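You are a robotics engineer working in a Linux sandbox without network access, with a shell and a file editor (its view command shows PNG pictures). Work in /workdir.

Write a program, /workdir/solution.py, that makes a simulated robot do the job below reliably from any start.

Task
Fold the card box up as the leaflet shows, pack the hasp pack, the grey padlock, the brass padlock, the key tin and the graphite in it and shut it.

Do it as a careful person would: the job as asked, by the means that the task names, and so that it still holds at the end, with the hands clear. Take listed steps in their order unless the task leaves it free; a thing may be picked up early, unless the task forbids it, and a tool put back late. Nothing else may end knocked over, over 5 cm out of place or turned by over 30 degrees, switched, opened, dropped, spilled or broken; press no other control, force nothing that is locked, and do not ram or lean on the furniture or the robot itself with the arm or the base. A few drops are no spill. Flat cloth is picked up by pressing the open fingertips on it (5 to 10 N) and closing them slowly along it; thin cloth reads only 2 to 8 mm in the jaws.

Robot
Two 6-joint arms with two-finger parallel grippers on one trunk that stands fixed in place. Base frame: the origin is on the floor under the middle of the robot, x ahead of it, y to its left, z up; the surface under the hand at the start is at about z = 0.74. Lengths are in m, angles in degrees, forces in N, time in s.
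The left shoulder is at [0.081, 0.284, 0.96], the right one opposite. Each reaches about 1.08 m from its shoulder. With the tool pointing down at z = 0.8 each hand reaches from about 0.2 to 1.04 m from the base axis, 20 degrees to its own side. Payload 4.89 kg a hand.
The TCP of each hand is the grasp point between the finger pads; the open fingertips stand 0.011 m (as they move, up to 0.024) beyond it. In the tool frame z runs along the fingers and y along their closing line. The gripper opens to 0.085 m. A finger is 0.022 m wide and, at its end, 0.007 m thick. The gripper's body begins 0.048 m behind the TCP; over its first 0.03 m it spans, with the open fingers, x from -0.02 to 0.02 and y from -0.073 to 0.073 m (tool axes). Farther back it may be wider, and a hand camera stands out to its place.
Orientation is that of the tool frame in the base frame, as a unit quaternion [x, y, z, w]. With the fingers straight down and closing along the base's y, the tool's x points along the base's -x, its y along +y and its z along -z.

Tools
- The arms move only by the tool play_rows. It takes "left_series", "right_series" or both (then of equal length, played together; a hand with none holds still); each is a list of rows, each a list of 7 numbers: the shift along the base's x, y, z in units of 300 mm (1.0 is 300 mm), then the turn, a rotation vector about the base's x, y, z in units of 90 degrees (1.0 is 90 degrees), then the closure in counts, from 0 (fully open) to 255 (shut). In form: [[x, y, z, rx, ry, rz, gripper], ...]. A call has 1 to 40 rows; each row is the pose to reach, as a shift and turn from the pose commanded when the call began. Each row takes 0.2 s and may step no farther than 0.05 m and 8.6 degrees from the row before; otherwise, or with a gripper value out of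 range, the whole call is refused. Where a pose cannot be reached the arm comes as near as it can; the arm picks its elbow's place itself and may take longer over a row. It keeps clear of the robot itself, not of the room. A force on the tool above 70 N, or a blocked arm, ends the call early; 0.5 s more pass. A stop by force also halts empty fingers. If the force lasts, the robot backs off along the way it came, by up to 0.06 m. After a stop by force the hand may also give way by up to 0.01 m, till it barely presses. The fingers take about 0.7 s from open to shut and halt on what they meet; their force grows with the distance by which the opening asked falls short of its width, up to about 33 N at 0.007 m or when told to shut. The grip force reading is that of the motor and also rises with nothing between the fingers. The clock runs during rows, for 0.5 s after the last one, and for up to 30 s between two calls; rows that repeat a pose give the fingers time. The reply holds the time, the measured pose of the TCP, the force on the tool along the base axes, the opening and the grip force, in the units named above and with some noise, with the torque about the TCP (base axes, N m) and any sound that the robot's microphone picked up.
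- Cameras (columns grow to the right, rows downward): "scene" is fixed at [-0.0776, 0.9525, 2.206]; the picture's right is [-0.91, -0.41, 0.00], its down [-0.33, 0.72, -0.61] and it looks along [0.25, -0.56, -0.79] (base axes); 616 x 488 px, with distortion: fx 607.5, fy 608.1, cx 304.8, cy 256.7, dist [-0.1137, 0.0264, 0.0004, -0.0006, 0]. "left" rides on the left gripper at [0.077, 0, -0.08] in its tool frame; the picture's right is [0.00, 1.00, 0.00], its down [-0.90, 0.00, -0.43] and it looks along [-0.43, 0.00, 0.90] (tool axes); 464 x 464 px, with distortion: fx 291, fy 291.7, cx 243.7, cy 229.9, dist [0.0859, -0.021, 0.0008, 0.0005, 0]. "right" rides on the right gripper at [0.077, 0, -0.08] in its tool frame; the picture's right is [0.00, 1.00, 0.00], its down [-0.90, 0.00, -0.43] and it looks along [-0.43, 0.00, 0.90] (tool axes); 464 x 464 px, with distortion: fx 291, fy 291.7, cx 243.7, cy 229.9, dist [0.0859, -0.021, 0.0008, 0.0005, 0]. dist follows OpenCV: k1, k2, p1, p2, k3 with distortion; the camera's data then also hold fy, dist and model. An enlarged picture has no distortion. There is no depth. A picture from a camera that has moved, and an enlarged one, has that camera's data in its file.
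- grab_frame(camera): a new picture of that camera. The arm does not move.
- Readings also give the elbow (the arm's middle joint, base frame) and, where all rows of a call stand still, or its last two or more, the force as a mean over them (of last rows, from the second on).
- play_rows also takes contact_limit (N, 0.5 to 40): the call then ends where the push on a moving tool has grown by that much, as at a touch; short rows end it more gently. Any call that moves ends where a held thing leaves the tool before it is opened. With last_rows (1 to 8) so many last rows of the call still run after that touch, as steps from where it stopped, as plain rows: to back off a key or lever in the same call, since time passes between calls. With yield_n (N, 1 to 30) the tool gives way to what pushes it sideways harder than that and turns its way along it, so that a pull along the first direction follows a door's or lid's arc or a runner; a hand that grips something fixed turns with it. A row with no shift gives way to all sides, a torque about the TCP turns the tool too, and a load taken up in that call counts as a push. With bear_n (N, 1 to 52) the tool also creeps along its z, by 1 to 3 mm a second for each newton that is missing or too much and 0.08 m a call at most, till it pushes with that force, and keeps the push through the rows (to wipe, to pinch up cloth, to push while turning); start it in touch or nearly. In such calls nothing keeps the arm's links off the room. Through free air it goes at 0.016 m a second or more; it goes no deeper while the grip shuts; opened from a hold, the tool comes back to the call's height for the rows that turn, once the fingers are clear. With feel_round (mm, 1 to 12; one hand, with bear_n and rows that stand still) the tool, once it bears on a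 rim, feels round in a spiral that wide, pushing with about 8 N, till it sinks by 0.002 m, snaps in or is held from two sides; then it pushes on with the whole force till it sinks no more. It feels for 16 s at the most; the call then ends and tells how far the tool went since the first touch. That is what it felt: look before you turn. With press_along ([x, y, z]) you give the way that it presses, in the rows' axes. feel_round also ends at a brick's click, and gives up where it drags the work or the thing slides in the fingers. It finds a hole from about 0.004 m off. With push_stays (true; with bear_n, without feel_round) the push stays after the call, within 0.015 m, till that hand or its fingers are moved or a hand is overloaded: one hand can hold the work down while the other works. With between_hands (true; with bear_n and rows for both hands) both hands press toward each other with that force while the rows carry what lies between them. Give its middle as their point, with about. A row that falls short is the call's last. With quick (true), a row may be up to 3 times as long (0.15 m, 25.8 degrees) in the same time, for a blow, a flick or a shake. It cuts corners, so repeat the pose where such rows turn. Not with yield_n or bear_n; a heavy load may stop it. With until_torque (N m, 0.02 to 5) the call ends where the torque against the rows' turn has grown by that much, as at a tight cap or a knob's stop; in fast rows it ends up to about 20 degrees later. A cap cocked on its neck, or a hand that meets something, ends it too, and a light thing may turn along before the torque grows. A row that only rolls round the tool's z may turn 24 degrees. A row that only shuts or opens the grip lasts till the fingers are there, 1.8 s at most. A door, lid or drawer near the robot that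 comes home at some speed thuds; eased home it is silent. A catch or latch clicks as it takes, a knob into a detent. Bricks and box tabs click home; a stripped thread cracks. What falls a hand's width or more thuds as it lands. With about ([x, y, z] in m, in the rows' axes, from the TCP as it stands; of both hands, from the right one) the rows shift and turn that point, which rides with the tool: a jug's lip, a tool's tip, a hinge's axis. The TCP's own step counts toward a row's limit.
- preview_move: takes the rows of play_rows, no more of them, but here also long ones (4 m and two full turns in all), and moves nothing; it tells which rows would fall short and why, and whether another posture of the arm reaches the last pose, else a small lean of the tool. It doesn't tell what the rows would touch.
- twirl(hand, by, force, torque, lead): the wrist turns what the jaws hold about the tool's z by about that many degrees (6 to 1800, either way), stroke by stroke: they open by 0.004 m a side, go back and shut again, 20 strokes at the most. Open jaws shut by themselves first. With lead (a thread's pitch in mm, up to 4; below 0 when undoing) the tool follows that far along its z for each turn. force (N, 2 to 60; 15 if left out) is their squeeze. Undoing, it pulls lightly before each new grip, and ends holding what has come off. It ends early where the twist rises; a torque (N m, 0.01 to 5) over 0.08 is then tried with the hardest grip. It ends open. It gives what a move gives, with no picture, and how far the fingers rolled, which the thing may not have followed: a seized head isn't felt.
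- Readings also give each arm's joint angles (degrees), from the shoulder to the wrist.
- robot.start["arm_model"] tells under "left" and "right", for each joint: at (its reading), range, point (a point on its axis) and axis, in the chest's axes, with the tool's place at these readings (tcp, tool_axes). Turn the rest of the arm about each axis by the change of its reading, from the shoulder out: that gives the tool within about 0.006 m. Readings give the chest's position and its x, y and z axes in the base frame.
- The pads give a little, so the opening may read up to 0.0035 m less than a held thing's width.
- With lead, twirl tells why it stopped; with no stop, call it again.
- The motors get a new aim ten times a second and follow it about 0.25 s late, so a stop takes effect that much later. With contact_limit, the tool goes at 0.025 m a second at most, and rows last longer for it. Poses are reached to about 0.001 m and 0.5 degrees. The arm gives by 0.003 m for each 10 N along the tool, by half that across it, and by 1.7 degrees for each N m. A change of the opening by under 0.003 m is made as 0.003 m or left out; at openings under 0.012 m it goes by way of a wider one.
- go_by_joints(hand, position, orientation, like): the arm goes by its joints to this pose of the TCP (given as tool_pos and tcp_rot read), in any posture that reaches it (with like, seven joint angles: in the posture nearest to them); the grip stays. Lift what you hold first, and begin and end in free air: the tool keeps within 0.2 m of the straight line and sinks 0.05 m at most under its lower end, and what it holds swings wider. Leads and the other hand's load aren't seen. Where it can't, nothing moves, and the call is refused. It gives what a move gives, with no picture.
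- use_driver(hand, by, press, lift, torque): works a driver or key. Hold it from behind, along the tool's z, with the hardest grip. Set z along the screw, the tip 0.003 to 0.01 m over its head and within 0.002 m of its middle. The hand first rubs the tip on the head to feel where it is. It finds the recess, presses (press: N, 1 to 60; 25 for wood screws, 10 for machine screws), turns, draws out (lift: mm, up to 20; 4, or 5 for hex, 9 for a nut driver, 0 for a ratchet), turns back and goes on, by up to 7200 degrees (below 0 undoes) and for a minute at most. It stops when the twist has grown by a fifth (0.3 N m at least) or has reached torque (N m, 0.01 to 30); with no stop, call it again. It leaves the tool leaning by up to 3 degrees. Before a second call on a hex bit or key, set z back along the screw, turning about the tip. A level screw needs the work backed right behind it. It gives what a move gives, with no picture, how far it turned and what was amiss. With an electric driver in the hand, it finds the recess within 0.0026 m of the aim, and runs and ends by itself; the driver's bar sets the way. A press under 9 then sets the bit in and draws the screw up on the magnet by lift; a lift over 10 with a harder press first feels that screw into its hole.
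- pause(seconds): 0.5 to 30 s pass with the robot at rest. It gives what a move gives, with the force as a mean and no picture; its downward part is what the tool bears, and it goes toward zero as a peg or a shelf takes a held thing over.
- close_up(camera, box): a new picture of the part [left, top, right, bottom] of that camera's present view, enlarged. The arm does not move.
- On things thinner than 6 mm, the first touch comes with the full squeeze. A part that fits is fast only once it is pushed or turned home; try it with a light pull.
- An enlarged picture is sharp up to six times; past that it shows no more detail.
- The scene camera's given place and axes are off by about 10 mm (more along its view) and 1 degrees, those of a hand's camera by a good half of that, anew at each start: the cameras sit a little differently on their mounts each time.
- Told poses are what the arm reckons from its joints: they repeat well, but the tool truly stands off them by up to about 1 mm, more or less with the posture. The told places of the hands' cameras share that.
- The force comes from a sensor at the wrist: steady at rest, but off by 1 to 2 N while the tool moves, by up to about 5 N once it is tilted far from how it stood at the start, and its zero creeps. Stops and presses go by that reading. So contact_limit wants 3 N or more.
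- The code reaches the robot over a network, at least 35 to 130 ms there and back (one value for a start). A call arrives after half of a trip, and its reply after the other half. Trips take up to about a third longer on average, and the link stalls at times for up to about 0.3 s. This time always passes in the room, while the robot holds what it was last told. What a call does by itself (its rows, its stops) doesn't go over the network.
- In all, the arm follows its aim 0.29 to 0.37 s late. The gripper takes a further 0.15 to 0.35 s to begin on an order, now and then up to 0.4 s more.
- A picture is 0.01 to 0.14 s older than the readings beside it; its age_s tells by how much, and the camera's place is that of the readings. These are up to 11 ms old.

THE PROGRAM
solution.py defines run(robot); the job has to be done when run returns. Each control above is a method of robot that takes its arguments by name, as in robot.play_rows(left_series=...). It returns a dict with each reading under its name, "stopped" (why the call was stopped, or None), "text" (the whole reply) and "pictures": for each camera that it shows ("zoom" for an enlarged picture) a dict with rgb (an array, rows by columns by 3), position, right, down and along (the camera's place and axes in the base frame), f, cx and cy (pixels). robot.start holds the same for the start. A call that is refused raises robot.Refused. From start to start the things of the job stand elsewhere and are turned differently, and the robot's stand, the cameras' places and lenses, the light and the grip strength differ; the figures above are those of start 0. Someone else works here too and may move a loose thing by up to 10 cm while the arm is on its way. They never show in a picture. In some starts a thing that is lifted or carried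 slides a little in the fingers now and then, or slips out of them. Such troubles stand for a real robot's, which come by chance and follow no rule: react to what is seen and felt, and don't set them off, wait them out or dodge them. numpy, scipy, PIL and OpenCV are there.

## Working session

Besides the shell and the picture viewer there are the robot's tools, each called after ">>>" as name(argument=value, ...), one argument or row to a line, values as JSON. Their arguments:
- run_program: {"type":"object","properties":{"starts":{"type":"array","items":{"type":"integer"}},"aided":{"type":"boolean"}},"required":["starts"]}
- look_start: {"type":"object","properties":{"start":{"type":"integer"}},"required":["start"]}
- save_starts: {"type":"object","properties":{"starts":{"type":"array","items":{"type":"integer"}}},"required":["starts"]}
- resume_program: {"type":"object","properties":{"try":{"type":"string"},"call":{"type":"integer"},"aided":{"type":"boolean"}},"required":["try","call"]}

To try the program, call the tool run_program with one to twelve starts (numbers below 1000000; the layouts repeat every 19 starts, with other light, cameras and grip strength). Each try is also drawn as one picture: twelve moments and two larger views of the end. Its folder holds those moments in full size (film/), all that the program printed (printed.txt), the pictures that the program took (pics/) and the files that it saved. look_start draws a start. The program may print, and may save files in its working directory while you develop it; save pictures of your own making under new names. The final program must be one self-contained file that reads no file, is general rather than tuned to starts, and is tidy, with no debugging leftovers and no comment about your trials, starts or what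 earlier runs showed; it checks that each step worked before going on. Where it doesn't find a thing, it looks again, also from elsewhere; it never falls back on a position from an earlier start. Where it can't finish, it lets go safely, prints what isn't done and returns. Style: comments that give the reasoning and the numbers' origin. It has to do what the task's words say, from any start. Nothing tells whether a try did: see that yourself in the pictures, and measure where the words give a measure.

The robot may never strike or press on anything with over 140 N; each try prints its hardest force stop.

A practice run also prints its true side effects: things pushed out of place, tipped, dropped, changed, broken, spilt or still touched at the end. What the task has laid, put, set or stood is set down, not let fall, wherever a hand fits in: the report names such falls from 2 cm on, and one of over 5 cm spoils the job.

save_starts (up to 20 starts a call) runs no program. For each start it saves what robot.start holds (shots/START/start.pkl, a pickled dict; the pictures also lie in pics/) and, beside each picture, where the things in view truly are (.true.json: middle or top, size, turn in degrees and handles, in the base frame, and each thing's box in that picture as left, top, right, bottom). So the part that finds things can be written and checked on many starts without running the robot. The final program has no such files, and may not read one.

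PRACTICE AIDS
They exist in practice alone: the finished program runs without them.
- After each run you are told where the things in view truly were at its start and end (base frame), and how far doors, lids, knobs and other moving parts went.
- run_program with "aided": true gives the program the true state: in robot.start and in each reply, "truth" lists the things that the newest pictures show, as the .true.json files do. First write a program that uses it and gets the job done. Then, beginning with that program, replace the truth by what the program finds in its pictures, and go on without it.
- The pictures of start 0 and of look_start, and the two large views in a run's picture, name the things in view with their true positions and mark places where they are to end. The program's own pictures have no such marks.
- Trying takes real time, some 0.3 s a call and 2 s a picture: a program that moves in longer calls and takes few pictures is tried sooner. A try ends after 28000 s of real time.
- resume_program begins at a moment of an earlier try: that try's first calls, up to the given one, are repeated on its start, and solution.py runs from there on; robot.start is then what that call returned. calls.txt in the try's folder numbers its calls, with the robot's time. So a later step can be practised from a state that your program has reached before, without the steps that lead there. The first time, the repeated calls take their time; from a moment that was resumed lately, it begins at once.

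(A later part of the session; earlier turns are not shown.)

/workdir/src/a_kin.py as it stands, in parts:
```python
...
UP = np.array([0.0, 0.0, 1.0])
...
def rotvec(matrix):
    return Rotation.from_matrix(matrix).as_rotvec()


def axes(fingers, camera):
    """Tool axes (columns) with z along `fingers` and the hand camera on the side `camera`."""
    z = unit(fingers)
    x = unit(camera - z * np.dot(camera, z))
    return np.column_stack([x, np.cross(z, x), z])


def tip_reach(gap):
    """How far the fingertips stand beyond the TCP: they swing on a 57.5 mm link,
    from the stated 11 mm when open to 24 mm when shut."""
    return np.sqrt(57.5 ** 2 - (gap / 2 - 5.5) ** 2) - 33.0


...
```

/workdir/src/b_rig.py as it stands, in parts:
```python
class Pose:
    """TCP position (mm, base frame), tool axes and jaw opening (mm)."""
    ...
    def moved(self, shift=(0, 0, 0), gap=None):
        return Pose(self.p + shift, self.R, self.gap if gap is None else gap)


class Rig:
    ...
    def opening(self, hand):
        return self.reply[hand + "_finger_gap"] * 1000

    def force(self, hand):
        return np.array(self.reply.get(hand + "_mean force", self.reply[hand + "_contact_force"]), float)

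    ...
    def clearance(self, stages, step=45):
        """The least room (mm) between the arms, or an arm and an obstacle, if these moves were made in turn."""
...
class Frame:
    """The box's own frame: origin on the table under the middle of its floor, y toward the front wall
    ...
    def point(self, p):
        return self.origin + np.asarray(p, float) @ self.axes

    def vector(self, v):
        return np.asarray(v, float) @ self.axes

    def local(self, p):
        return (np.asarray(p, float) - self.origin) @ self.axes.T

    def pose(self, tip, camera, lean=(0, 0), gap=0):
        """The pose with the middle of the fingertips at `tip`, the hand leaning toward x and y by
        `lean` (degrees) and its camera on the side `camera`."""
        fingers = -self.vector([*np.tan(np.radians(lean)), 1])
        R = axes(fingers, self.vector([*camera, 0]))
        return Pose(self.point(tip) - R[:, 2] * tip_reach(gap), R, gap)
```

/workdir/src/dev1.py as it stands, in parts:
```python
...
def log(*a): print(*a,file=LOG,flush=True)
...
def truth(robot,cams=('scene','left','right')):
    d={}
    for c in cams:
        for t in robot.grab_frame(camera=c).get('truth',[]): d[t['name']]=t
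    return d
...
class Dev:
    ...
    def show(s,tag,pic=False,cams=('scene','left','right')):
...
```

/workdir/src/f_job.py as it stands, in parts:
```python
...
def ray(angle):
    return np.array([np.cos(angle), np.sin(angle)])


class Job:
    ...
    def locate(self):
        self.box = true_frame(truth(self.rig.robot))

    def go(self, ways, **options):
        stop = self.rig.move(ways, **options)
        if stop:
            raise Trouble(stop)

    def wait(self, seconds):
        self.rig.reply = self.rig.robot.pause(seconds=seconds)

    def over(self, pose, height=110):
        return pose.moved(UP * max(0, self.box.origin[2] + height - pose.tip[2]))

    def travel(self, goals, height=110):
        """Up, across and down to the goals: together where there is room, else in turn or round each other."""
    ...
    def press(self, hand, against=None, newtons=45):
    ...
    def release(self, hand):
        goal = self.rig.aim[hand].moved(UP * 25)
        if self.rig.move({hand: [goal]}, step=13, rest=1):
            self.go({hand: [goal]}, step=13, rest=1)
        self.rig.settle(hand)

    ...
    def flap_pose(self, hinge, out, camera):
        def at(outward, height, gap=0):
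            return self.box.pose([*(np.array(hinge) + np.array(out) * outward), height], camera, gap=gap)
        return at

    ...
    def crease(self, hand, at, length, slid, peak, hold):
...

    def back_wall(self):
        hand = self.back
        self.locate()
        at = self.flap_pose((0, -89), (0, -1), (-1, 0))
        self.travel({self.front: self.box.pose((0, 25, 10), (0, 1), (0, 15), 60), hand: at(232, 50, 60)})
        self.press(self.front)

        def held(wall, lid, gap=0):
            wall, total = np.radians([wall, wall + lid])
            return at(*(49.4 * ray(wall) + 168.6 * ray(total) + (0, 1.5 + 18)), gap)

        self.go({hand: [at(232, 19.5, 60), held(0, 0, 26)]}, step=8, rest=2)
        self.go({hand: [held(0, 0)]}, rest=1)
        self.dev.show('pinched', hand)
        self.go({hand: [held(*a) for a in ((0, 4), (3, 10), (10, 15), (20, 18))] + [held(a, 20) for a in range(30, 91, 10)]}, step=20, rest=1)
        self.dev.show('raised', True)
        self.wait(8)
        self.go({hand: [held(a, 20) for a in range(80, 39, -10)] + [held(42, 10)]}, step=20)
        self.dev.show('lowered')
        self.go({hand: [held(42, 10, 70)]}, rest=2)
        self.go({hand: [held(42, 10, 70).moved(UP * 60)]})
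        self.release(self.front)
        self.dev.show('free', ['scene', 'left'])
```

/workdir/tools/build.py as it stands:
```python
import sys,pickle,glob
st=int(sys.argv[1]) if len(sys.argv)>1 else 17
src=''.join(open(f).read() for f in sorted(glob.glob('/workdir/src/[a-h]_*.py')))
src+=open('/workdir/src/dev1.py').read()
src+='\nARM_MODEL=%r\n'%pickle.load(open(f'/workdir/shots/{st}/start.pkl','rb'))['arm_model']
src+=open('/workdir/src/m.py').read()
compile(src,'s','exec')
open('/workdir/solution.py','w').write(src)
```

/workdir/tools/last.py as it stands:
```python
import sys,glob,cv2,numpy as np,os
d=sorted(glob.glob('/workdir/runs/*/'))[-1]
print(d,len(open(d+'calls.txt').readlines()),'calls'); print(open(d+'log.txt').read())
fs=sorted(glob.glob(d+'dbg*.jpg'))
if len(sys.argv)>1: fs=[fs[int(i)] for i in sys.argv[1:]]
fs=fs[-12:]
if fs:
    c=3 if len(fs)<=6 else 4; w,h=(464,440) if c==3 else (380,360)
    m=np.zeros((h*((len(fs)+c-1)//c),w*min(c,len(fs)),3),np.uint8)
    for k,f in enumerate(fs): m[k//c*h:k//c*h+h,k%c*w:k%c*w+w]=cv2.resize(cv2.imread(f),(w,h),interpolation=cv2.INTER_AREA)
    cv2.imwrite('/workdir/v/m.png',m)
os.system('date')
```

View /workdir/v/items.png

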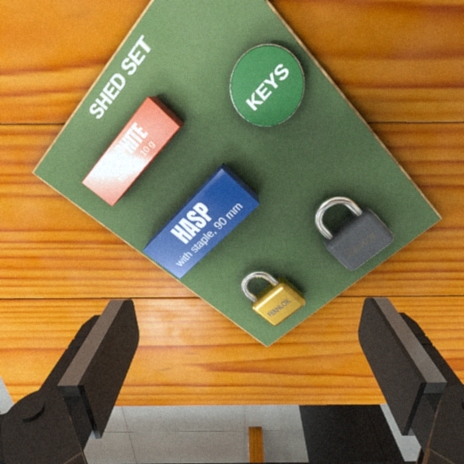

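```bash
cd /workdir && cat >> src/f_job.py <<'E'

    def pack(self, name):
        hand = 'left'
        width, body, place, along = ITEMS[name]
        t = truth(self.rig.robot)[name]
        yaw = np.radians(t['yaw'])
        ex, ey = np.array([*ray(yaw), 0]), np.array([*ray(yaw + np.pi / 2), 0])
        long = ey if 'padlock' in name else ex
        foot = np.array([*t['centre'][:2], t['foot_top_z'][0]]) * 1000 - body * long
        self.locate()
        target = self.box.point([*place, 3])
        camera = self.box.vector([*along, 0])
        best = None
        for sign in (1, -1):
            R0, R1 = axes(-UP, sign * long), axes(-UP, sign * camera)
            lift = UP * (3.5 + tip_reach(width))
            pick, put = Pose(foot + lift, R0, width + 22), Pose(target + lift, R1, width - 4)
            cost = np.linalg.norm(rotvec(R0.T @ self.rig.aim[hand].R)) + np.linalg.norm(rotvec(R0.T @ R1))
            try:
                self.rig.clearance([{hand: [self.over(pick), pick, self.over(put), put]}])
            except Trouble:
                continue
            if best is None or cost < best[0]:
                best = cost, pick, put
        _, pick, put = best
        self.travel({hand: pick}, 80)
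        self.go({hand: [pick.moved(gap=width - 4)]}, rest=3)
        log('   grip', name, self.rig.opening(hand), self.rig.reply[hand + '_gripper_force'])
        self.go({hand: [self.over(pick.moved(gap=width - 4), 75)]}, step=20, rest=2, carrying=True)
        log('   weight', self.rig.force(hand))
        self.go({hand: [self.over(put, 75), put.moved(UP * 8)]}, step=25, carrying=True)
        self.go({hand: [put]}, step=2, rest=1)
        self.go({hand: [put.moved(gap=width + 8)]}, rest=3)
        self.go({hand: [self.over(put.moved(gap=width + 8), 75)]}, step=25)
        t = truth(self.rig.robot, [hand]).get(name)
        log('   put', t and (self.box.local(np.array(t['centre']) * 1000), t['yaw'], t['tilt']))


ITEMS = {"hasp pack": (38, 0, (-34, 39), (1, 0)), "grey padlock": (45, 13.5, (-55, -22), (0, -1)),
         "brass padlock": (40, 13, (6, -22), (0, -1)), "key tin": (46, 0, (52, 36), (0, 1)),
         "graphite": (26, 0, (62, -33), (0, 1))}
E
cat > src/m.py <<'E'

def run(robot):
    j=Job(robot); g=j.rig
    j.box=Frame(500.3,-170.4,np.pi/2,740); j.locate=lambda:None
    try:
        for n in ITEMS: j.pack(n)
        j.dev.show('packed','left')
    except Trouble as e:
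        log('TROUBLE',e); j.dev.show('trouble',True)
E
python3 tools/build.py 17
```

```text
(no output)
```

>>> resume_program(
  try="035_start17",
  call=241,
  aided=true,
)

```text
start 17: the program ran to its end; ended at 439 s after 66 calls; force stops 0; side effects: none; picture: runs/036_start17/film.png
truly, at the start (base frame, m): card box middle [0.435, -0.168, 0.741], turned 166.0 degrees; hasp pack middle [0.537, 0.242, 0.76], turned -45.0 degrees; card box inside top [0.434, -0.17, 0.743], turned 166.0 degrees; grey padlock middle [0.533, 0.126, 0.76], turned -45.0 degrees; brass padlock middle [0.469, 0.186, 0.759], turned -45.0 degrees; key tin middle [0.634, 0.193, 0.76], turned -45.0 degrees; graphite middle [0.592, 0.286, 0.76], turned -45.0 degrees; box leaflet middle [0.832, -0.185, 0.873], turned -89.0 degrees; card box left front ear middle [0.585, -0.088, 0.741], turned to -0.0 degrees (shut 90.0, open 0.0); card box left side middle [0.557, -0.199, 0.741], turned to 0.0 degrees (shut 90.0, open 0.0); card box left back ear middle [0.529, -0.309, 0.741], turned to 0.0 degrees (shut 90.0, open 0.0); shed set board middle [0.556, 0.207, 0.745], turned -45.0 degrees; card box front wall middle [0.463, -0.058, 0.741], turned to -0.0 degrees (shut 90.0, open 0.0); card box wall top middle [0.469, -0.031, 0.741], turned to -0.0 degrees (shut 90.0, open 0.0); card box inner wall middle [0.476, -0.004, 0.741], turned to -0.0 degrees (shut 90.0, open 0.0); card box back wall middle [0.407, -0.279, 0.741], turned to -0.0 degrees (shut 90.0, open 0.0)
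truly, at the end (base frame, m): card box middle [0.501, -0.166, 0.741], turned 180.0 degrees; hasp pack middle [0.466, -0.129, 0.752], turned 0.0 degrees; card box inside top [0.501, -0.168, 0.743], turned 180.0 degrees; grey padlock middle [0.447, -0.206, 0.752], turned 179.0 degrees; brass padlock middle [0.508, -0.206, 0.751], turned 179.0 degrees; key tin middle [0.554, -0.135, 0.752], turned 91.0 degrees; graphite middle [0.563, -0.204, 0.752], turned 90.0 degrees; card box left back ear middle [0.575, -0.256, 0.766], turned to 82.8 degrees (shut 90.0, open 0.0); card box left side middle [0.602, -0.167, 0.766], turned to 89.3 degrees (shut 90.0, open 0.0); card box back wall middle [0.5, -0.28, 0.741], turned to 0.0 degrees (shut 90.0, open 0.0); card box inner wall middle [0.501, -0.084, 0.766], turned to 87.4 degrees (shut 90.0, open 0.0); card box right back ear middle [0.426, -0.255, 0.766], turned to 83.3 degrees (shut 90.0, open 0.0); card box right side middle [0.399, -0.166, 0.766], turned to 90.4 degrees (shut 90.0, open 0.0); card box lid flap middle [0.5, -0.468, 0.761], turned to 103.1 degrees (shut 90.0, open 0.0); card box left lid wing middle [0.596, -0.392, 0.761], turned to 93.7 degrees (shut 90.0, open 0.0); card box lid middle [0.5, -0.389, 0.741], turned to -0.0 degrees (shut 90.0, open 0.0)
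truly, parts that move: card box left front ear turns from 90 (shut) to 0 (open) degrees: -0 at the start, -0 to -0 on the way, -0 at the end; card box left side turns from 90 (shut) to 0 (open) degrees: 0 at the start, 0 to 89.7 on the way, 89.3 at the end; card box left back ear turns from 90 (shut) to 0 (open) degrees: 0 at the start, 0 to 82.8 on the way, 82.8 at the end; card box front wall turns from 90 (shut) to 0 (open) degrees: -0 at the start, -0 to 89.4 on the way, 89.4 at the end; card box wall top turns from 90 (shut) to 0 (open) degrees: -0 at the start, -0 to 91.8 on the way, 91.7 at the end; card box inner wall turns from 90 (shut) to 0 (open) degrees: -0 at the start, -0 to 87.4 on the way, 87.4 at the end; card box back wall turns from 90 (shut) to 0 (open) degrees: -0 at the start, -0.1 to -0 on the way, 0 at the end; card box lid flap turns from 90 (shut) to 0 (open) degrees: 75.6 at the start, 36.7 to 171.8 on the way, 103.1 at the end
```

```bash
cd /workdir && python3 tools/last.py | cut -c1-330
```

```text
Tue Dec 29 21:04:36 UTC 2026
/workdir/runs/036_start17/ 307 calls
   grip hasp pack 38.0 15.7
   weight [-0.2  0.  -1. ]
   put (array([-34.3,  42.4,  12. ]), 0.0, 0)
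   grip grey padlock 45.1 20.2
   weight [-0.1 -1.  -1.6]
   put (array([-55.3, -35.6,  12. ]), 179.0, 0)
   grip brass padlock 39.9 20.0
   weight [-0.4 -0.4 -1.3]
   put (array([  5.7, -35.6,  11. ]), 179.0, 0)
   grip key tin 46.0 18.1
   weight [-0.2  0.3 -0.3]
   put (array([52.7, 35.4, 12. ]), 91.0, 0)
   grip graphite 25.6 12.4
   weight [-0.1  0.  -0.6]
   put (array([ 62.7, -33.6,  12. ]), 90.0, 0)
[439s] packed FL [-0.3 -0.4 -0.7] FR [ 0.3  0.  -0.4] at[0.7 4.4 1. ] tilt0 lbe=83 ls=89 iw=87 rbe=83 rs=90 tuck=103 llw=94 
```

View /workdir/v/m.png

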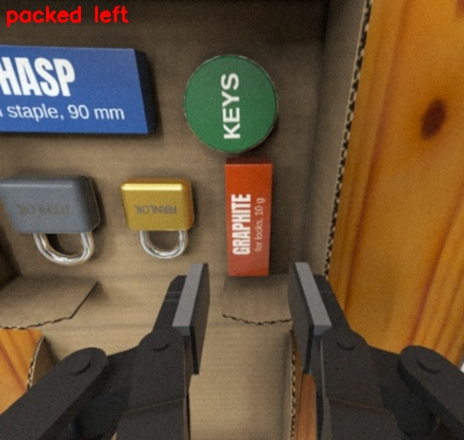

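```bash
cd /workdir && cat >> src/f_job.py <<'E'


def lid_point(wall, lid, along, inward=0):
    wall, total = np.radians([wall, wall + lid])
    out, z = 49.4 * ray(wall) + along * ray(total) + inward * ray(total + np.pi / 2)
    return np.array([0, -89 - out, 1.5 + z])


def lift_lid(self):
    hand = self.back

    def held(wall, lid, tuck, gap=0, depth=18):
        a = np.radians(tuck)
        return self.box.pose(lid_point(wall, lid, 168.6 + depth * np.cos(a), depth * np.sin(a)), (-1, 0), (0, wall + lid + tuck - 90), gap)
    self.travel({hand: held(0, 0, 100, 26), self.front: self.box.pose((0, 100.5, 25), (0, -1), (0, 35), 70)})
    self.go({hand: [held(0, 0, 100)]}, rest=1)
    self.go({hand: [held(a, 0, 100 - a / 6) for a in range(10, 61, 10)]}, step=20, rest=1)
    self.wait(4)
    self.dev.show('raised')
    self.go({hand: [held(a, 0, 100) for a in (50, 40, 30, 24)]}, step=20, rest=1)
    self.go({hand: [held(24, 0, 100, 40)]}, rest=3)
    self.go({hand: [held(24, 0, 100, 40, 75)]})
    self.dev.show('free')


def shut(self):
    hand = self.back

    def pushing(wall, total, along, lean):
        tip = lid_point(wall, total - wall, along, -1.5 - 11 * np.cos(np.radians(total + lean - 90)))
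        return self.box.pose(tip, (0, 1), (0, -lean))
    self.travel({hand: self.box.pose((0, -335, 30), (0, 1), (0, -55))}, 150)
    self.go({hand: [self.box.pose((0, -290, 30), (0, 1), (0, -55))]}, step=15)
    self.dev.show('under', hand)
    for way in (((35, 40, 150, 55), (45, 55, 140, 55), (55, 75, 120, 55), (65, 95, 100, 55)),
                ((73, 115, 85, 50), (78, 130, 80, 45)), ((82, 145, 80, 42),), ((85, 158, 82, 40),), ((87, 168, 85, 40),), ((90, 180, 90, 40),), ((90, 183, 90, 40),)):
        self.go({hand: [pushing(*a) for a in way]}, step=10, rest=1)
        self.dev.show(f'T{way[-1][1]}', self.front if way[-1][1] in (130, 158, 168, 183) else False)
        log('     ', self.rig.reply.get('heard'))
    self.go({hand: [self.rig.aim[hand].moved(UP * 60)]}, step=5)
    self.dev.show('let go', self.front)
E
cat > src/m.py <<'E'

def run(robot):
    j=Job(robot); g=j.rig
    j.box=Frame(501,-166,np.pi/2,740)
    try:
        lift_lid(j); shut(j)
    except Trouble as e:
        log('TROUBLE',e); j.dev.show('trouble',True)
E
python3 tools/build.py 17; tail -8 runs/036_start17/calls.txt
```

```text
300 435.6 s play_rows
301 437.5 s play_rows
302 438.8 s play_rows
303 438.9 s grab_frame
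304 439.0 s grab_frame
305 439.1 s grab_frame
306 439.2 s grab_frame
307 439.3 s grab_frame
```

>>> resume_program(
  try="036_start17",
  call=302,
  aided=true,
)

```text
start 17: the program ran to its end; ended at 490 s after 60 calls; force stops 0; side effects: kit box lid is still touched; picture: runs/037_start17/film.png
truly, at the start (base frame, m): card box middle [0.435, -0.168, 0.741], turned 166.0 degrees; hasp pack middle [0.537, 0.242, 0.76], turned -45.0 degrees; card box inside top [0.434, -0.17, 0.743], turned 166.0 degrees; grey padlock middle [0.533, 0.126, 0.76], turned -45.0 degrees; brass padlock middle [0.469, 0.186, 0.759], turned -45.0 degrees; key tin middle [0.634, 0.193, 0.76], turned -45.0 degrees; graphite middle [0.592, 0.286, 0.76], turned -45.0 degrees; box leaflet middle [0.832, -0.185, 0.873], turned -89.0 degrees; card box left front ear middle [0.585, -0.088, 0.741], turned to -0.0 degrees (shut 90.0, open 0.0); card box left side middle [0.557, -0.199, 0.741], turned to 0.0 degrees (shut 90.0, open 0.0); card box left back ear middle [0.529, -0.309, 0.741], turned to 0.0 degrees (shut 90.0, open 0.0); shed set board middle [0.556, 0.207, 0.745], turned -45.0 degrees; card box front wall middle [0.463, -0.058, 0.741], turned to -0.0 degrees (shut 90.0, open 0.0); card box wall top middle [0.469, -0.031, 0.741], turned to -0.0 degrees (shut 90.0, open 0.0); card box inner wall middle [0.476, -0.004, 0.741], turned to -0.0 degrees (shut 90.0, open 0.0); card box back wall middle [0.407, -0.279, 0.741], turned to -0.0 degrees (shut 90.0, open 0.0)
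truly, at the end (base frame, m): card box middle [0.499, -0.167, 0.741], turned -180.0 degrees; hasp pack middle [0.464, -0.13, 0.752], turned 0.0 degrees; key tin middle [0.552, -0.136, 0.752], turned 91.0 degrees; card box front wall middle [0.499, -0.078, 0.766], turned to 89.4 degrees (shut 90.0, open 0.0); card box wall top middle [0.499, -0.081, 0.79], turned to 91.7 degrees (shut 90.0, open 0.0); card box inner wall middle [0.499, -0.085, 0.766], turned to 87.4 degrees (shut 90.0, open 0.0); card box lid middle [0.499, -0.185, 0.827], turned to 69.8 degrees (shut 90.0, open 0.0); card box lid flap middle [0.499, -0.105, 0.844], turned to 101.9 degrees (shut 90.0, open 0.0); card box left lid wing middle [0.595, -0.173, 0.811], turned to 93.7 degrees (shut 90.0, open 0.0); card box right lid wing middle [0.403, -0.174, 0.811], turned to 93.2 degrees (shut 90.0, open 0.0); card box left side middle [0.601, -0.167, 0.766], turned to 89.5 degrees (shut 90.0, open 0.0); card box right side middle [0.397, -0.167, 0.766], turned to 89.5 degrees (shut 90.0, open 0.0); shed set board middle [0.556, 0.207, 0.745], turned -45.0 degrees; box leaflet middle [0.832, -0.185, 0.873], turned -89.0 degrees
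truly, parts that move: card box left front ear turns from 90 (shut) to 0 (open) degrees: -0 at the start, -0 to -0 on the way, -0 at the end; card box left side turns from 90 (shut) to 0 (open) degrees: 0 at the start, 0 to 89.7 on the way, 89.5 at the end; card box left back ear turns from 90 (shut) to 0 (open) degrees: 0 at the start, 0 to 90 on the way, 90 at the end; card box front wall turns from 90 (shut) to 0 (open) degrees: -0 at the start, -0 to 89.4 on the way, 89.4 at the end; card box wall top turns from 90 (shut) to 0 (open) degrees: -0 at the start, -0 to 91.8 on the way, 91.7 at the end; card box inner wall turns from 90 (shut) to 0 (open) degrees: -0 at the start, -0 to 87.4 on the way, 87.4 at the end; card box back wall turns from 90 (shut) to 0 (open) degrees: -0 at the start, -0 to 90.5 on the way, 90.5 at the end; card box lid flap turns from 90 (shut) to 0 (open) degrees: 103.1 at the start, 87 to 103.1 on the way, 101.9 at the end
```

```bash
cd /workdir && python3 tools/last.py | cut -c1-330
```

```text
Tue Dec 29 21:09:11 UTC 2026
/workdir/runs/037_start17/ 362 calls
[455s] raised FL [-1.2 -1.1 -0.7] FR [ 1.8  0.9 -3.6] at[ 0. -2.  2.] tilt0 tuck=87 fw=89 wt=92 iw=87 lid=11 llw=94 rlw=93 rs=90 ls=89 
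[461s] free FL [-1.5 -1.2 -0.7] FR [ 1.5  0.8 -0.8] at[-2. -1.  1.] tilt0 tuck=100 lid=-1 
[467s] under FL [-0.8 -0.9 -0.3] FR [ 1.5 -0.8  1. ] at[-2. -1.  1.] tilt0  
[474s] T95 FL [-1.3 -1.1 -0.2] FR [ 0.8 -1.5  1.3] at[-2. -1.  1.] tilt0 lid=9 bw=80 
      None
[477s] T130 FL [-1.4 -1.1 -0.4] FR [ 0.1 -2.   1.7] at[-2. -1.  1.] tilt0 lid=34 bw=90 
      None
[479s] T145 FL [-1.4 -1.  -0.2] FR [ 0.4 -2.1  1.8] at[-2. -1.  1.] tilt0 lid=53 
      None
[481s] T158 FL [-1.4 -0.7 -0.1] FR [ 0.8 -1.5  2.2] at[-2. -1.  1.] tilt0 lid=71 
      None
[483s] T168 FL [-1.3 -0.8  0. ] FR [ 0.2 -0.9  2.3] at[-2. -1.  1.] tilt0 lid=84 
      None
[485s] T180 FL [-1.4 -0.9  0. ] FR [ -4.7 -11.3  27.4] at[-2. -1.  1.] tilt0 lid=92 tuck=101 
      None
[486s] T183 FL [-1.2 -0.7 -0.4] FR [-9.5 -8.4 43.1] at[-2. -1.  1.] tilt0  
      None
[490s] let go FL [-1.1 -1.  -0.3] FR [ 0.5 -0.2  0.6] at[-2. -1.  1.] tilt0 lid=70 tuck=102 
```

View /workdir/v/m.png

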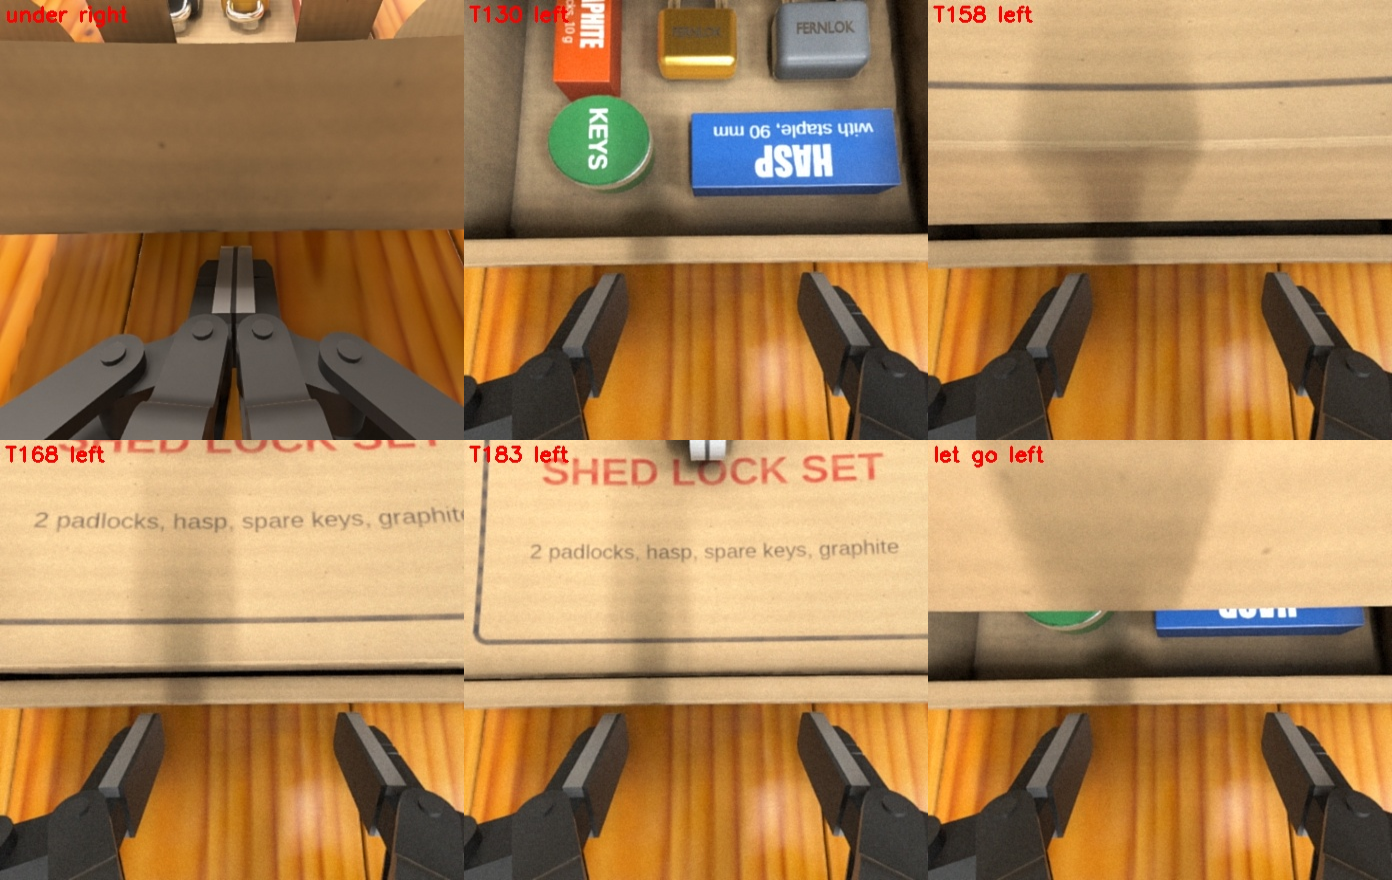

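```bash
cd /workdir && python3 - <<'E'
s=open('src/f_job.py').read()
a=s.index('    def back_wall(self'); b=s.index('    def pack(self')
s=s[:a]+'''    def back_wall(self):
        hand = self.back
        self.locate()

        def held(wall, tuck, gap=0, depth=18):
            a = np.radians(tuck)
            return self.box.pose(lid_point(wall, 0, 168.6 + depth * np.cos(a), depth * np.sin(a)), (-1, 0), (0, wall + tuck - 90), gap)
        self.travel({self.front: self.box.pose((0, -10, 16), (0, -1), (0, 35), 60), hand: held(0, 70, 30, 60)})
        self.press(self.front, newtons=15)
        self.go({hand: [held(0, 70, 30)]}, step=15)
        self.go({hand: [held(0, 70)]}, rest=1)
        self.dev.show('pinched', hand)
        self.go({hand: [held(a, 70 - a / 5) for a in range(10, 91, 10)]}, step=20, rest=1)
        self.dev.show('raised', True)
        self.wait(6)
        self.go({hand: [held(a, 52 + (90 - a) / 3) for a in range(80, 39, -10)]}, step=20)
        self.go({hand: [held(40, 69, 40)]}, rest=2)
        self.go({hand: [held(40, 69, 40, 80)]})
        self.release(self.front)
        self.dev.show('free')

'''+s[b:]
s=s.replace("(-34, 39)","(-34, 33)").replace("(-55, -22)","(-52, -22)").replace("(6, -22)","(8, -22)")
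a=s.index('def lift_lid(self')
s=s[:a]+'''def shut(self):
    hand, front = self.back, self.front

    def pushing(wall, total, along, lean):
        tip = lid_point(wall, total - wall, along, -1.5 - 11 * np.cos(np.radians(total + lean - 90)))
        return self.box.pose(tip, (0, 1), (0, -lean))

    def steering(total, tuck, down):
        a = np.radians(tuck)
        point = lid_point(90, total - 90, 168.6 + down * np.cos(a) + 1.5 * np.sin(a), down * np.sin(a) - 1.5 * np.cos(a))
        return self.box.pose(point + (0, 3, -5), (-1, 0), (0, 60))
    self.locate()
    self.travel({hand: self.box.pose((0, -310, 90), (0, 1), (0, -55)), front: self.box.pose((0, 135, 88), (-1, 0), (0, 60))}, 130)
    self.dev.show('under', hand)
    for way in (((45, 45, 150, 55), (55, 55, 140, 55), (70, 75, 120, 55), (85, 95, 100, 55), (90, 115, 85, 50), (90, 130, 78, 45), (90, 145, 72, 42), (90, 158, 70, 40)),):
        self.go({hand: [pushing(*a) for a in way]}, step=12, rest=1)
        self.dev.show(f'T{way[-1][1]}', front)
    for a in ((158, 65, 33), (158, 85, 26), (158, 104, 22)):
        self.go({front: [steering(*a)]}, step=5, rest=1)
        self.dev.show(f'tuck{a[1]}', front)
    for total, down in ((163, 20), (169, 17)):
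        self.go({hand: [pushing(90, total + 2, 70, 40)], front: [steering(total, 104, down)]}, step=5, rest=1)
        self.dev.show(f'T{total}', front)
    self.go({front: [self.rig.aim[front].moved(self.box.vector((0, 30, 10)))]}, step=8)
    self.dev.show('away', front)
    for total in (176, 181, 184):
        self.go({hand: [pushing(90, total, 70, 40)]}, step=3, rest=1)
        self.dev.show(f'T{total}')
        if self.rig.force(hand)[2] > 25:
            break
    self.wait(5)
    self.go({hand: [self.rig.aim[hand].moved(UP * 80)]}, step=8)
    self.dev.show('let go', hand)
    self.wait(10)
    self.dev.show('later', 'scene')
'''
open('src/f_job.py','w').write(s)
open('src/m.py','w').write('''
def run(robot):
    j=Job(robot); g=j.rig
    try:
        j.crease(j.back, j.flap_pose((0, -307), (0, -1), (-1, 0)), 41, 0, 113, 8)
        j.release(j.front)
        j.back_wall()
        j.travel({'right':j.box.pose((0,-380,220),(0,1),(0,-30))},220)
        for n in ITEMS: j.pack(n)
        j.dev.show('packed','left')
        shut(j)
    except Trouble as e:
        log('TROUBLE',e); j.dev.show('trouble',True)
''')
E
python3 tools/build.py 17
```

```text
(no output)
```

>>> resume_program(
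  try="034_start17",
  call=223,
  aided=true,
)

```text
start 17: the program ran to its end; ended at 515 s after 176 calls; force stops 0; side effects: kit box flap is still touched; picture: runs/038_start17/film.png
truly, at the start (base frame, m): card box middle [0.435, -0.168, 0.741], turned 166.0 degrees; hasp pack middle [0.537, 0.242, 0.76], turned -45.0 degrees; card box inside top [0.434, -0.17, 0.743], turned 166.0 degrees; grey padlock middle [0.533, 0.126, 0.76], turned -45.0 degrees; brass padlock middle [0.469, 0.186, 0.759], turned -45.0 degrees; key tin middle [0.634, 0.193, 0.76], turned -45.0 degrees; graphite middle [0.592, 0.286, 0.76], turned -45.0 degrees; box leaflet middle [0.832, -0.185, 0.873], turned -89.0 degrees; card box left front ear middle [0.585, -0.088, 0.741], turned to -0.0 degrees (shut 90.0, open 0.0); card box left side middle [0.557, -0.199, 0.741], turned to 0.0 degrees (shut 90.0, open 0.0); card box left back ear middle [0.529, -0.309, 0.741], turned to 0.0 degrees (shut 90.0, open 0.0); shed set board middle [0.556, 0.207, 0.745], turned -45.0 degrees; card box front wall middle [0.463, -0.058, 0.741], turned to -0.0 degrees (shut 90.0, open 0.0); card box wall top middle [0.469, -0.031, 0.741], turned to -0.0 degrees (shut 90.0, open 0.0); card box inner wall middle [0.476, -0.004, 0.741], turned to -0.0 degrees (shut 90.0, open 0.0); card box back wall middle [0.407, -0.279, 0.741], turned to -0.0 degrees (shut 90.0, open 0.0)
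truly, at the end (base frame, m): card box middle [0.501, -0.169, 0.741], turned -180.0 degrees; card box lid flap middle [0.501, -0.074, 0.811], turned to 24.8 degrees (shut 90.0, open 0.0); card box wall top middle [0.501, -0.083, 0.79], turned to 91.7 degrees (shut 90.0, open 0.0); card box front wall middle [0.501, -0.08, 0.766], turned to 89.4 degrees (shut 90.0, open 0.0); card box lid middle [0.501, -0.176, 0.804], turned to 82.3 degrees (shut 90.0, open 0.0); card box back wall middle [0.502, -0.259, 0.766], turned to 88.7 degrees (shut 90.0, open 0.0); card box right lid wing middle [0.405, -0.171, 0.785], turned to 93.2 degrees (shut 90.0, open 0.0); card box left lid wing middle [0.597, -0.17, 0.785], turned to 93.7 degrees (shut 90.0, open 0.0); card box right back ear middle [0.428, -0.256, 0.766], turned to 89.5 degrees (shut 90.0, open 0.0); card box right side middle [0.4, -0.17, 0.766], turned to 89.8 degrees (shut 90.0, open 0.0); card box left side middle [0.603, -0.169, 0.766], turned to 89.4 degrees (shut 90.0, open 0.0); shed set board middle [0.556, 0.207, 0.745], turned -45.0 degrees; box leaflet middle [0.832, -0.185, 0.873], turned -89.0 degrees
truly, parts that move: card box left front ear turns from 90 (shut) to 0 (open) degrees: -0 at the start, -0 to -0 on the way, -0 at the end; card box left side turns from 90 (shut) to 0 (open) degrees: 0 at the start, 0 to 89.7 on the way, 89.4 at the end; card box left back ear turns from 90 (shut) to 0 (open) degrees: 0 at the start, 0 to 90 on the way, 90 at the end; card box front wall turns from 90 (shut) to 0 (open) degrees: -0 at the start, -0 to 89.4 on the way, 89.4 at the end; card box wall top turns from 90 (shut) to 0 (open) degrees: -0 at the start, -0 to 91.8 on the way, 91.7 at the end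; card box inner wall turns from 90 (shut) to 0 (open) degrees: -0 at the start, -0 to 87.4 on the way, 87.4 at the end; card box back wall turns from 90 (shut) to 0 (open) degrees: -0 at the start, -0.1 to 90.6 on the way, 88.7 at the end; card box lid flap turns from 90 (shut) to 0 (open) degrees: 75.6 at the start, -1.6 to 115.2 on the way, 24.8 at the end
```

```bash
cd /workdir && python3 tools/last.py | cut -c1-230
```

```text
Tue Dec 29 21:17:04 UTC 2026
/workdir/runs/038_start17/ 399 calls
[309s] off FL [-5.8  9.5 45.7] FR [1.2 0.  0.1] at[0.1 0.2 2. ] tilt0 tuck=37 rbe=83 lbe=83 llw=94 rlw=93 rs=92 ls=90 wt=92 
[320s] peak FL [-5.   9.  45.3] FR [ 0.7 -3.5  1.2] at[0.1 0.2 2. ] tilt0 tuck=115 
   hold [-1.8  2.1  0. ] [-0.1  0.4 15.6]
[341s] pinched FL [-0.1  0.7 15.8] FR [-0.5 -1.9 -0.1] at[ 0.3 -0.2  1. ] tilt0 tuck=70 
[348s] raised FL [-0.4 -0.2 15.7] FR [-0.5  0.6 -0.2] at[ 0.3 -0.2  1. ] tilt0 tuck=47 bw=81 rs=90 lid=14 lbe=89 rbe=89 
[364s] free FL [-0.8 -0.8 -1. ] FR [ 0.9  0.8 -0.5] at[ 0.3 -0.2  1. ] tilt0 tuck=67 bw=35 lbe=85 rbe=85 lid=5 
   grip hasp pack 37.6 13.6
   weight [-0.3 -0.2 -1.3]
   put (array([-34.5,  32.9,  12. ]), 1.0, 0)
   grip grey padlock 45.1 20.4
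   weight [-0.  -0.2 -1.9]
   put (array([-51.7, -36.9,  12. ]), -179.0, 0)
   grip brass padlock 39.9 19.7
   weight [ 0.3 -0.4 -2.1]
   put (array([  7.3, -36.1,  11. ]), -180.0, 0)
   grip key tin 46.0 18.6
   weight [-0.2 -0.3 -0.3]
   put (array([51.5, 34.5, 12. ]), 91.0, 0)
   grip graphite 25.6 12.7
   weight [-0.5 -0.2 -0. ]
   put (array([ 61.2, -33.5,  12. ]), 90.0, 0)
[467s] packed FL [ 0.3 -0.  -0.1] FR [0.9 0.2 0.5] at[ 0.4 -0.2  1. ] tilt0 iw=87 
[473s] under FL [-1.7 -1.2 -0.6] FR [ 0.9 -0.3  1. ] at[ 0.4 -0.3  1. ] tilt0 fw=89 
[480s] T158 FL [-2.1 -1.2 -0.5] FR [ 1.9 -1.9  2.7] at[ 0.4 -0.3  1. ] tilt0 lid=78 bw=90 rbe=90 lbe=90 
[483s] tuck65 FL [-2.4 -0.9 -0.7] FR [ 2.  -1.1  2.4] at[ 0.4 -0.3  1. ] tilt0  
[485s] tuck85 FL [-2.  -1.  -0.4] FR [ 1.7 -1.3  2.3] at[ 0.4 -0.3  1. ] tilt0  
[487s] tuck104 FL [-2.3 -0.3 -1.2] FR [ 1.9 -1.   2.3] at[ 0.4 -0.3  1. ] tilt0 rfe=90 
[489s] T163 FL [-2.2 -1.  -0.6] FR [-1.2 -2.7  8.3] at[ 0.4 -0.3  1. ] tilt0 tuck=47 lid=85 
[491s] T169 FL [-2.3 -1.1 -1.3] FR [-2.5 -5.3 22. ] at[ 0.4 -0.3  1. ] tilt0 tuck=22 lid=87 
[493s] away FL [-1.9 -1.  -0.9] FR [-2.5 -5.7 22.5] at[ 0.4 -0.3  1. ] tilt0 tuck=18 
[495s] T176 FL [-2. -1. -1.] FR [-8.3 -6.  40.9] at[ 0.4 -0.3  1. ] tilt0 lid=89 tuck=-1 
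[504s] let go FL [-1.8 -1.1 -0.7] FR [0.9 0.4 0.4] at[0.4 0.7 1. ] tilt0 tuck=25 lid=82 bw=89 
[515s] later FL [-1.9 -1.1 -0.6] FR [1.  0.  0.2] at[0.4 0.7 1. ] tilt0  
```

View /workdir/v/m.png

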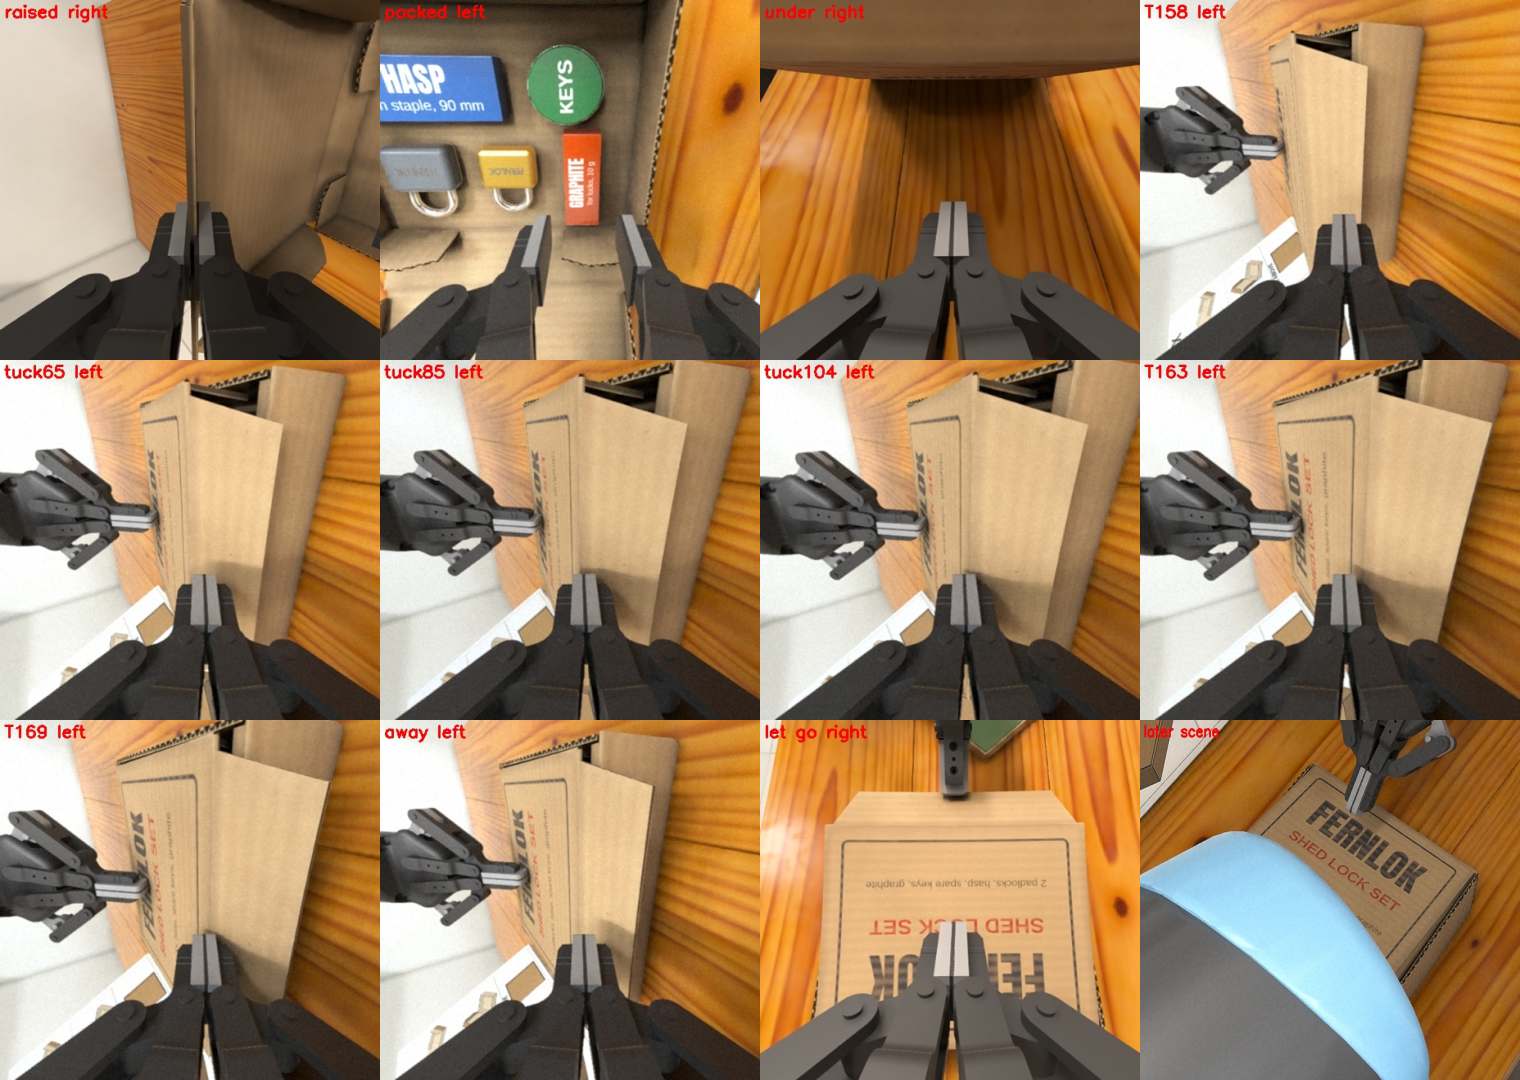

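```bash
cd /workdir && python3 - <<'E'
s=open('src/f_job.py').read()
s=s.replace("-1.5 - 11 * np.cos(np.radians(total + lean - 90))","-1.5 - 9 * abs(np.sin(np.radians(total + lean)))")
open('src/f_job.py','w').write(s)
open('src/m.py','w').write('''
def run(robot):
    j=Job(robot); g=j.rig
    try:
        shut(j)
    except Trouble as e:
        log('TROUBLE',e); j.dev.show('trouble',True)
''')
E
python3 tools/build.py 17; grep -n " 46[5-9]\.[0-9] s" runs/038_start17/calls.txt
```

```text
334:334 465.6 s play_rows
335:335 466.9 s play_rows
336:336 467.0 s grab_frame
337:337 467.1 s grab_frame
338:338 467.2 s grab_frame
339:339 467.3 s grab_frame
340:340 467.4 s grab_frame
341:341 467.6 s grab_frame
342:342 467.7 s grab_frame
343:343 468.0 s grab_frame
```

>>> resume_program(
  try="038_start17",
  call=335,
  aided=true,
)

```text
start 17: the program ran to its end; ended at 518 s after 70 calls; force stops 0; side effects: none; picture: runs/039_start17/film.png
truly, at the start (base frame, m): card box middle [0.435, -0.168, 0.741], turned 166.0 degrees; hasp pack middle [0.537, 0.242, 0.76], turned -45.0 degrees; card box inside top [0.434, -0.17, 0.743], turned 166.0 degrees; grey padlock middle [0.533, 0.126, 0.76], turned -45.0 degrees; brass padlock middle [0.469, 0.186, 0.759], turned -45.0 degrees; key tin middle [0.634, 0.193, 0.76], turned -45.0 degrees; graphite middle [0.592, 0.286, 0.76], turned -45.0 degrees; box leaflet middle [0.832, -0.185, 0.873], turned -89.0 degrees; card box left front ear middle [0.585, -0.088, 0.741], turned to -0.0 degrees (shut 90.0, open 0.0); card box left side middle [0.557, -0.199, 0.741], turned to 0.0 degrees (shut 90.0, open 0.0); card box left back ear middle [0.529, -0.309, 0.741], turned to 0.0 degrees (shut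 90.0, open 0.0); shed set board middle [0.556, 0.207, 0.745], turned -45.0 degrees; card box front wall middle [0.463, -0.058, 0.741], turned to -0.0 degrees (shut 90.0, open 0.0); card box wall top middle [0.469, -0.031, 0.741], turned to -0.0 degrees (shut 90.0, open 0.0); card box inner wall middle [0.476, -0.004, 0.741], turned to -0.0 degrees (shut 90.0, open 0.0); card box back wall middle [0.407, -0.279, 0.741], turned to -0.0 degrees (shut 90.0, open 0.0)
truly, at the end (base frame, m): card box middle [0.501, -0.17, 0.741], turned -180.0 degrees; card box wall top middle [0.5, -0.084, 0.79], turned to 91.7 degrees (shut 90.0, open 0.0); card box front wall middle [0.5, -0.08, 0.766], turned to 89.4 degrees (shut 90.0, open 0.0); card box inner wall middle [0.5, -0.087, 0.766], turned to 87.4 degrees (shut 90.0, open 0.0); card box lid flap middle [0.5, -0.091, 0.764], turned to 87.9 degrees (shut 90.0, open 0.0); card box lid middle [0.501, -0.175, 0.787], turned to 92.3 degrees (shut 90.0, open 0.0); card box back wall middle [0.501, -0.259, 0.766], turned to 89.9 degrees (shut 90.0, open 0.0); card box right back ear middle [0.427, -0.256, 0.766], turned to 89.6 degrees (shut 90.0, open 0.0); card box right lid wing middle [0.405, -0.172, 0.768], turned to 93.2 degrees (shut 90.0, open 0.0); card box left lid wing middle [0.596, -0.172, 0.768], turned to 93.7 degrees (shut 90.0, open 0.0); card box right side middle [0.399, -0.17, 0.766], turned to 89.8 degrees (shut 90.0, open 0.0); card box left side middle [0.602, -0.169, 0.766], turned to 89.4 degrees (shut 90.0, open 0.0); shed set board middle [0.556, 0.207, 0.745], turned -45.0 degrees; box leaflet middle [0.832, -0.185, 0.873], turned -89.0 degrees
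truly, parts that move: card box left front ear turns from 90 (shut) to 0 (open) degrees: -0 at the start, -0 to -0 on the way, -0 at the end; card box left side turns from 90 (shut) to 0 (open) degrees: 0 at the start, 0 to 89.7 on the way, 89.4 at the end; card box left back ear turns from 90 (shut) to 0 (open) degrees: 0 at the start, 0 to 90 on the way, 90 at the end; card box front wall turns from 90 (shut) to 0 (open) degrees: -0 at the start, -0 to 89.4 on the way, 89.4 at the end; card box wall top turns from 90 (shut) to 0 (open) degrees: -0 at the start, -0 to 91.8 on the way, 91.7 at the end; card box inner wall turns from 90 (shut) to 0 (open) degrees: -0 at the start, -0 to 87.4 on the way, 87.4 at the end; card box back wall turns from 90 (shut) to 0 (open) degrees: -0 at the start, -0.1 to 90.5 on the way, 89.9 at the end; card box lid flap turns from 90 (shut) to 0 (open) degrees: 75.6 at the start, 36.7 to 115.2 on the way, 87.9 at the end
```

```bash
cd /workdir; python3 tools/last.py | cut -c1-230
```

```text
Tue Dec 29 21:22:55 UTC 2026
/workdir/runs/039_start17/ 405 calls
[473s] under FL [-2.  -0.9 -0.7] FR [ 1.1 -0.6  1. ] at[ 0.4 -0.3  1. ] tilt0 tuck=67 iw=87 lid=5 rlw=93 llw=94 rs=90 ls=89 bw=35 lbe=85 wt=92 fw=89 
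[480s] T158 FL [-2.  -0.7 -0.9] FR [ 1.9 -1.6  3.1] at[ 0.4 -0.3  1. ] tilt0 lid=66 bw=90 rbe=90 lbe=90 
[483s] tuck65 FL [-1.8  0.1 -1.1] FR [ 1.9 -1.6  3.6] at[ 0.4 -0.3  1. ] tilt0 tuck=69 
[485s] tuck85 FL [-2.   1.1 -0.1] FR [ 1.4 -2.2  3.1] at[ 0.4 -0.3  1. ] tilt0 tuck=85 
[487s] tuck104 FL [-1.2  2.3 -1.3] FR [ 1.4 -3.4  4.7] at[ 0.4 -0.3  1. ] tilt0 tuck=99 lid=65 rfe=90 
[489s] T163 FL [-0.9  1.8 -1. ] FR [-0.2 -2.6  4.8] at[ 0.4 -0.3  1. ] tilt0 tuck=97 lid=73 
[491s] T169 FL [-1.8  1.8 -2.5] FR [-0.5 -2.7  6.7] at[ 0.4 -0.3  1. ] tilt0 tuck=96 lid=79 
[493s] away FL [-1.8 -1.1 -1. ] FR [ 0.6 -2.1  3.7] at[ 0.4 -0.3  1. ] tilt0 lid=80 
[495s] T176 FL [-1.9 -1.2 -0.9] FR [ 2.1 -0.8  3.5] at[ 0.4 -0.3  1. ] tilt0 lid=85 tuck=94 
[496s] T181 FL [-1.9 -0.9 -1.1] FR [ 1.1 -0.6  3.3] at[ 0.4 -0.3  1. ] tilt0 lid=91 tuck=90 
[498s] T184 FL [-1.7 -1.1 -1. ] FR [ 1.9 -1.3  7.3] at[ 0.4 -0.3  1. ] tilt0 lid=92 tuck=88 
[506s] let go FL [-1.8 -1.1 -1.2] FR [ 0.7 -0.6 -0.5] at[ 0.4 -0.3  1. ] tilt0  
[518s] later FL [-1.7 -1.2 -1. ] FR [ 0.7 -0.4 -0.3] at[ 0.4 -0.3  1. ] tilt0  
```

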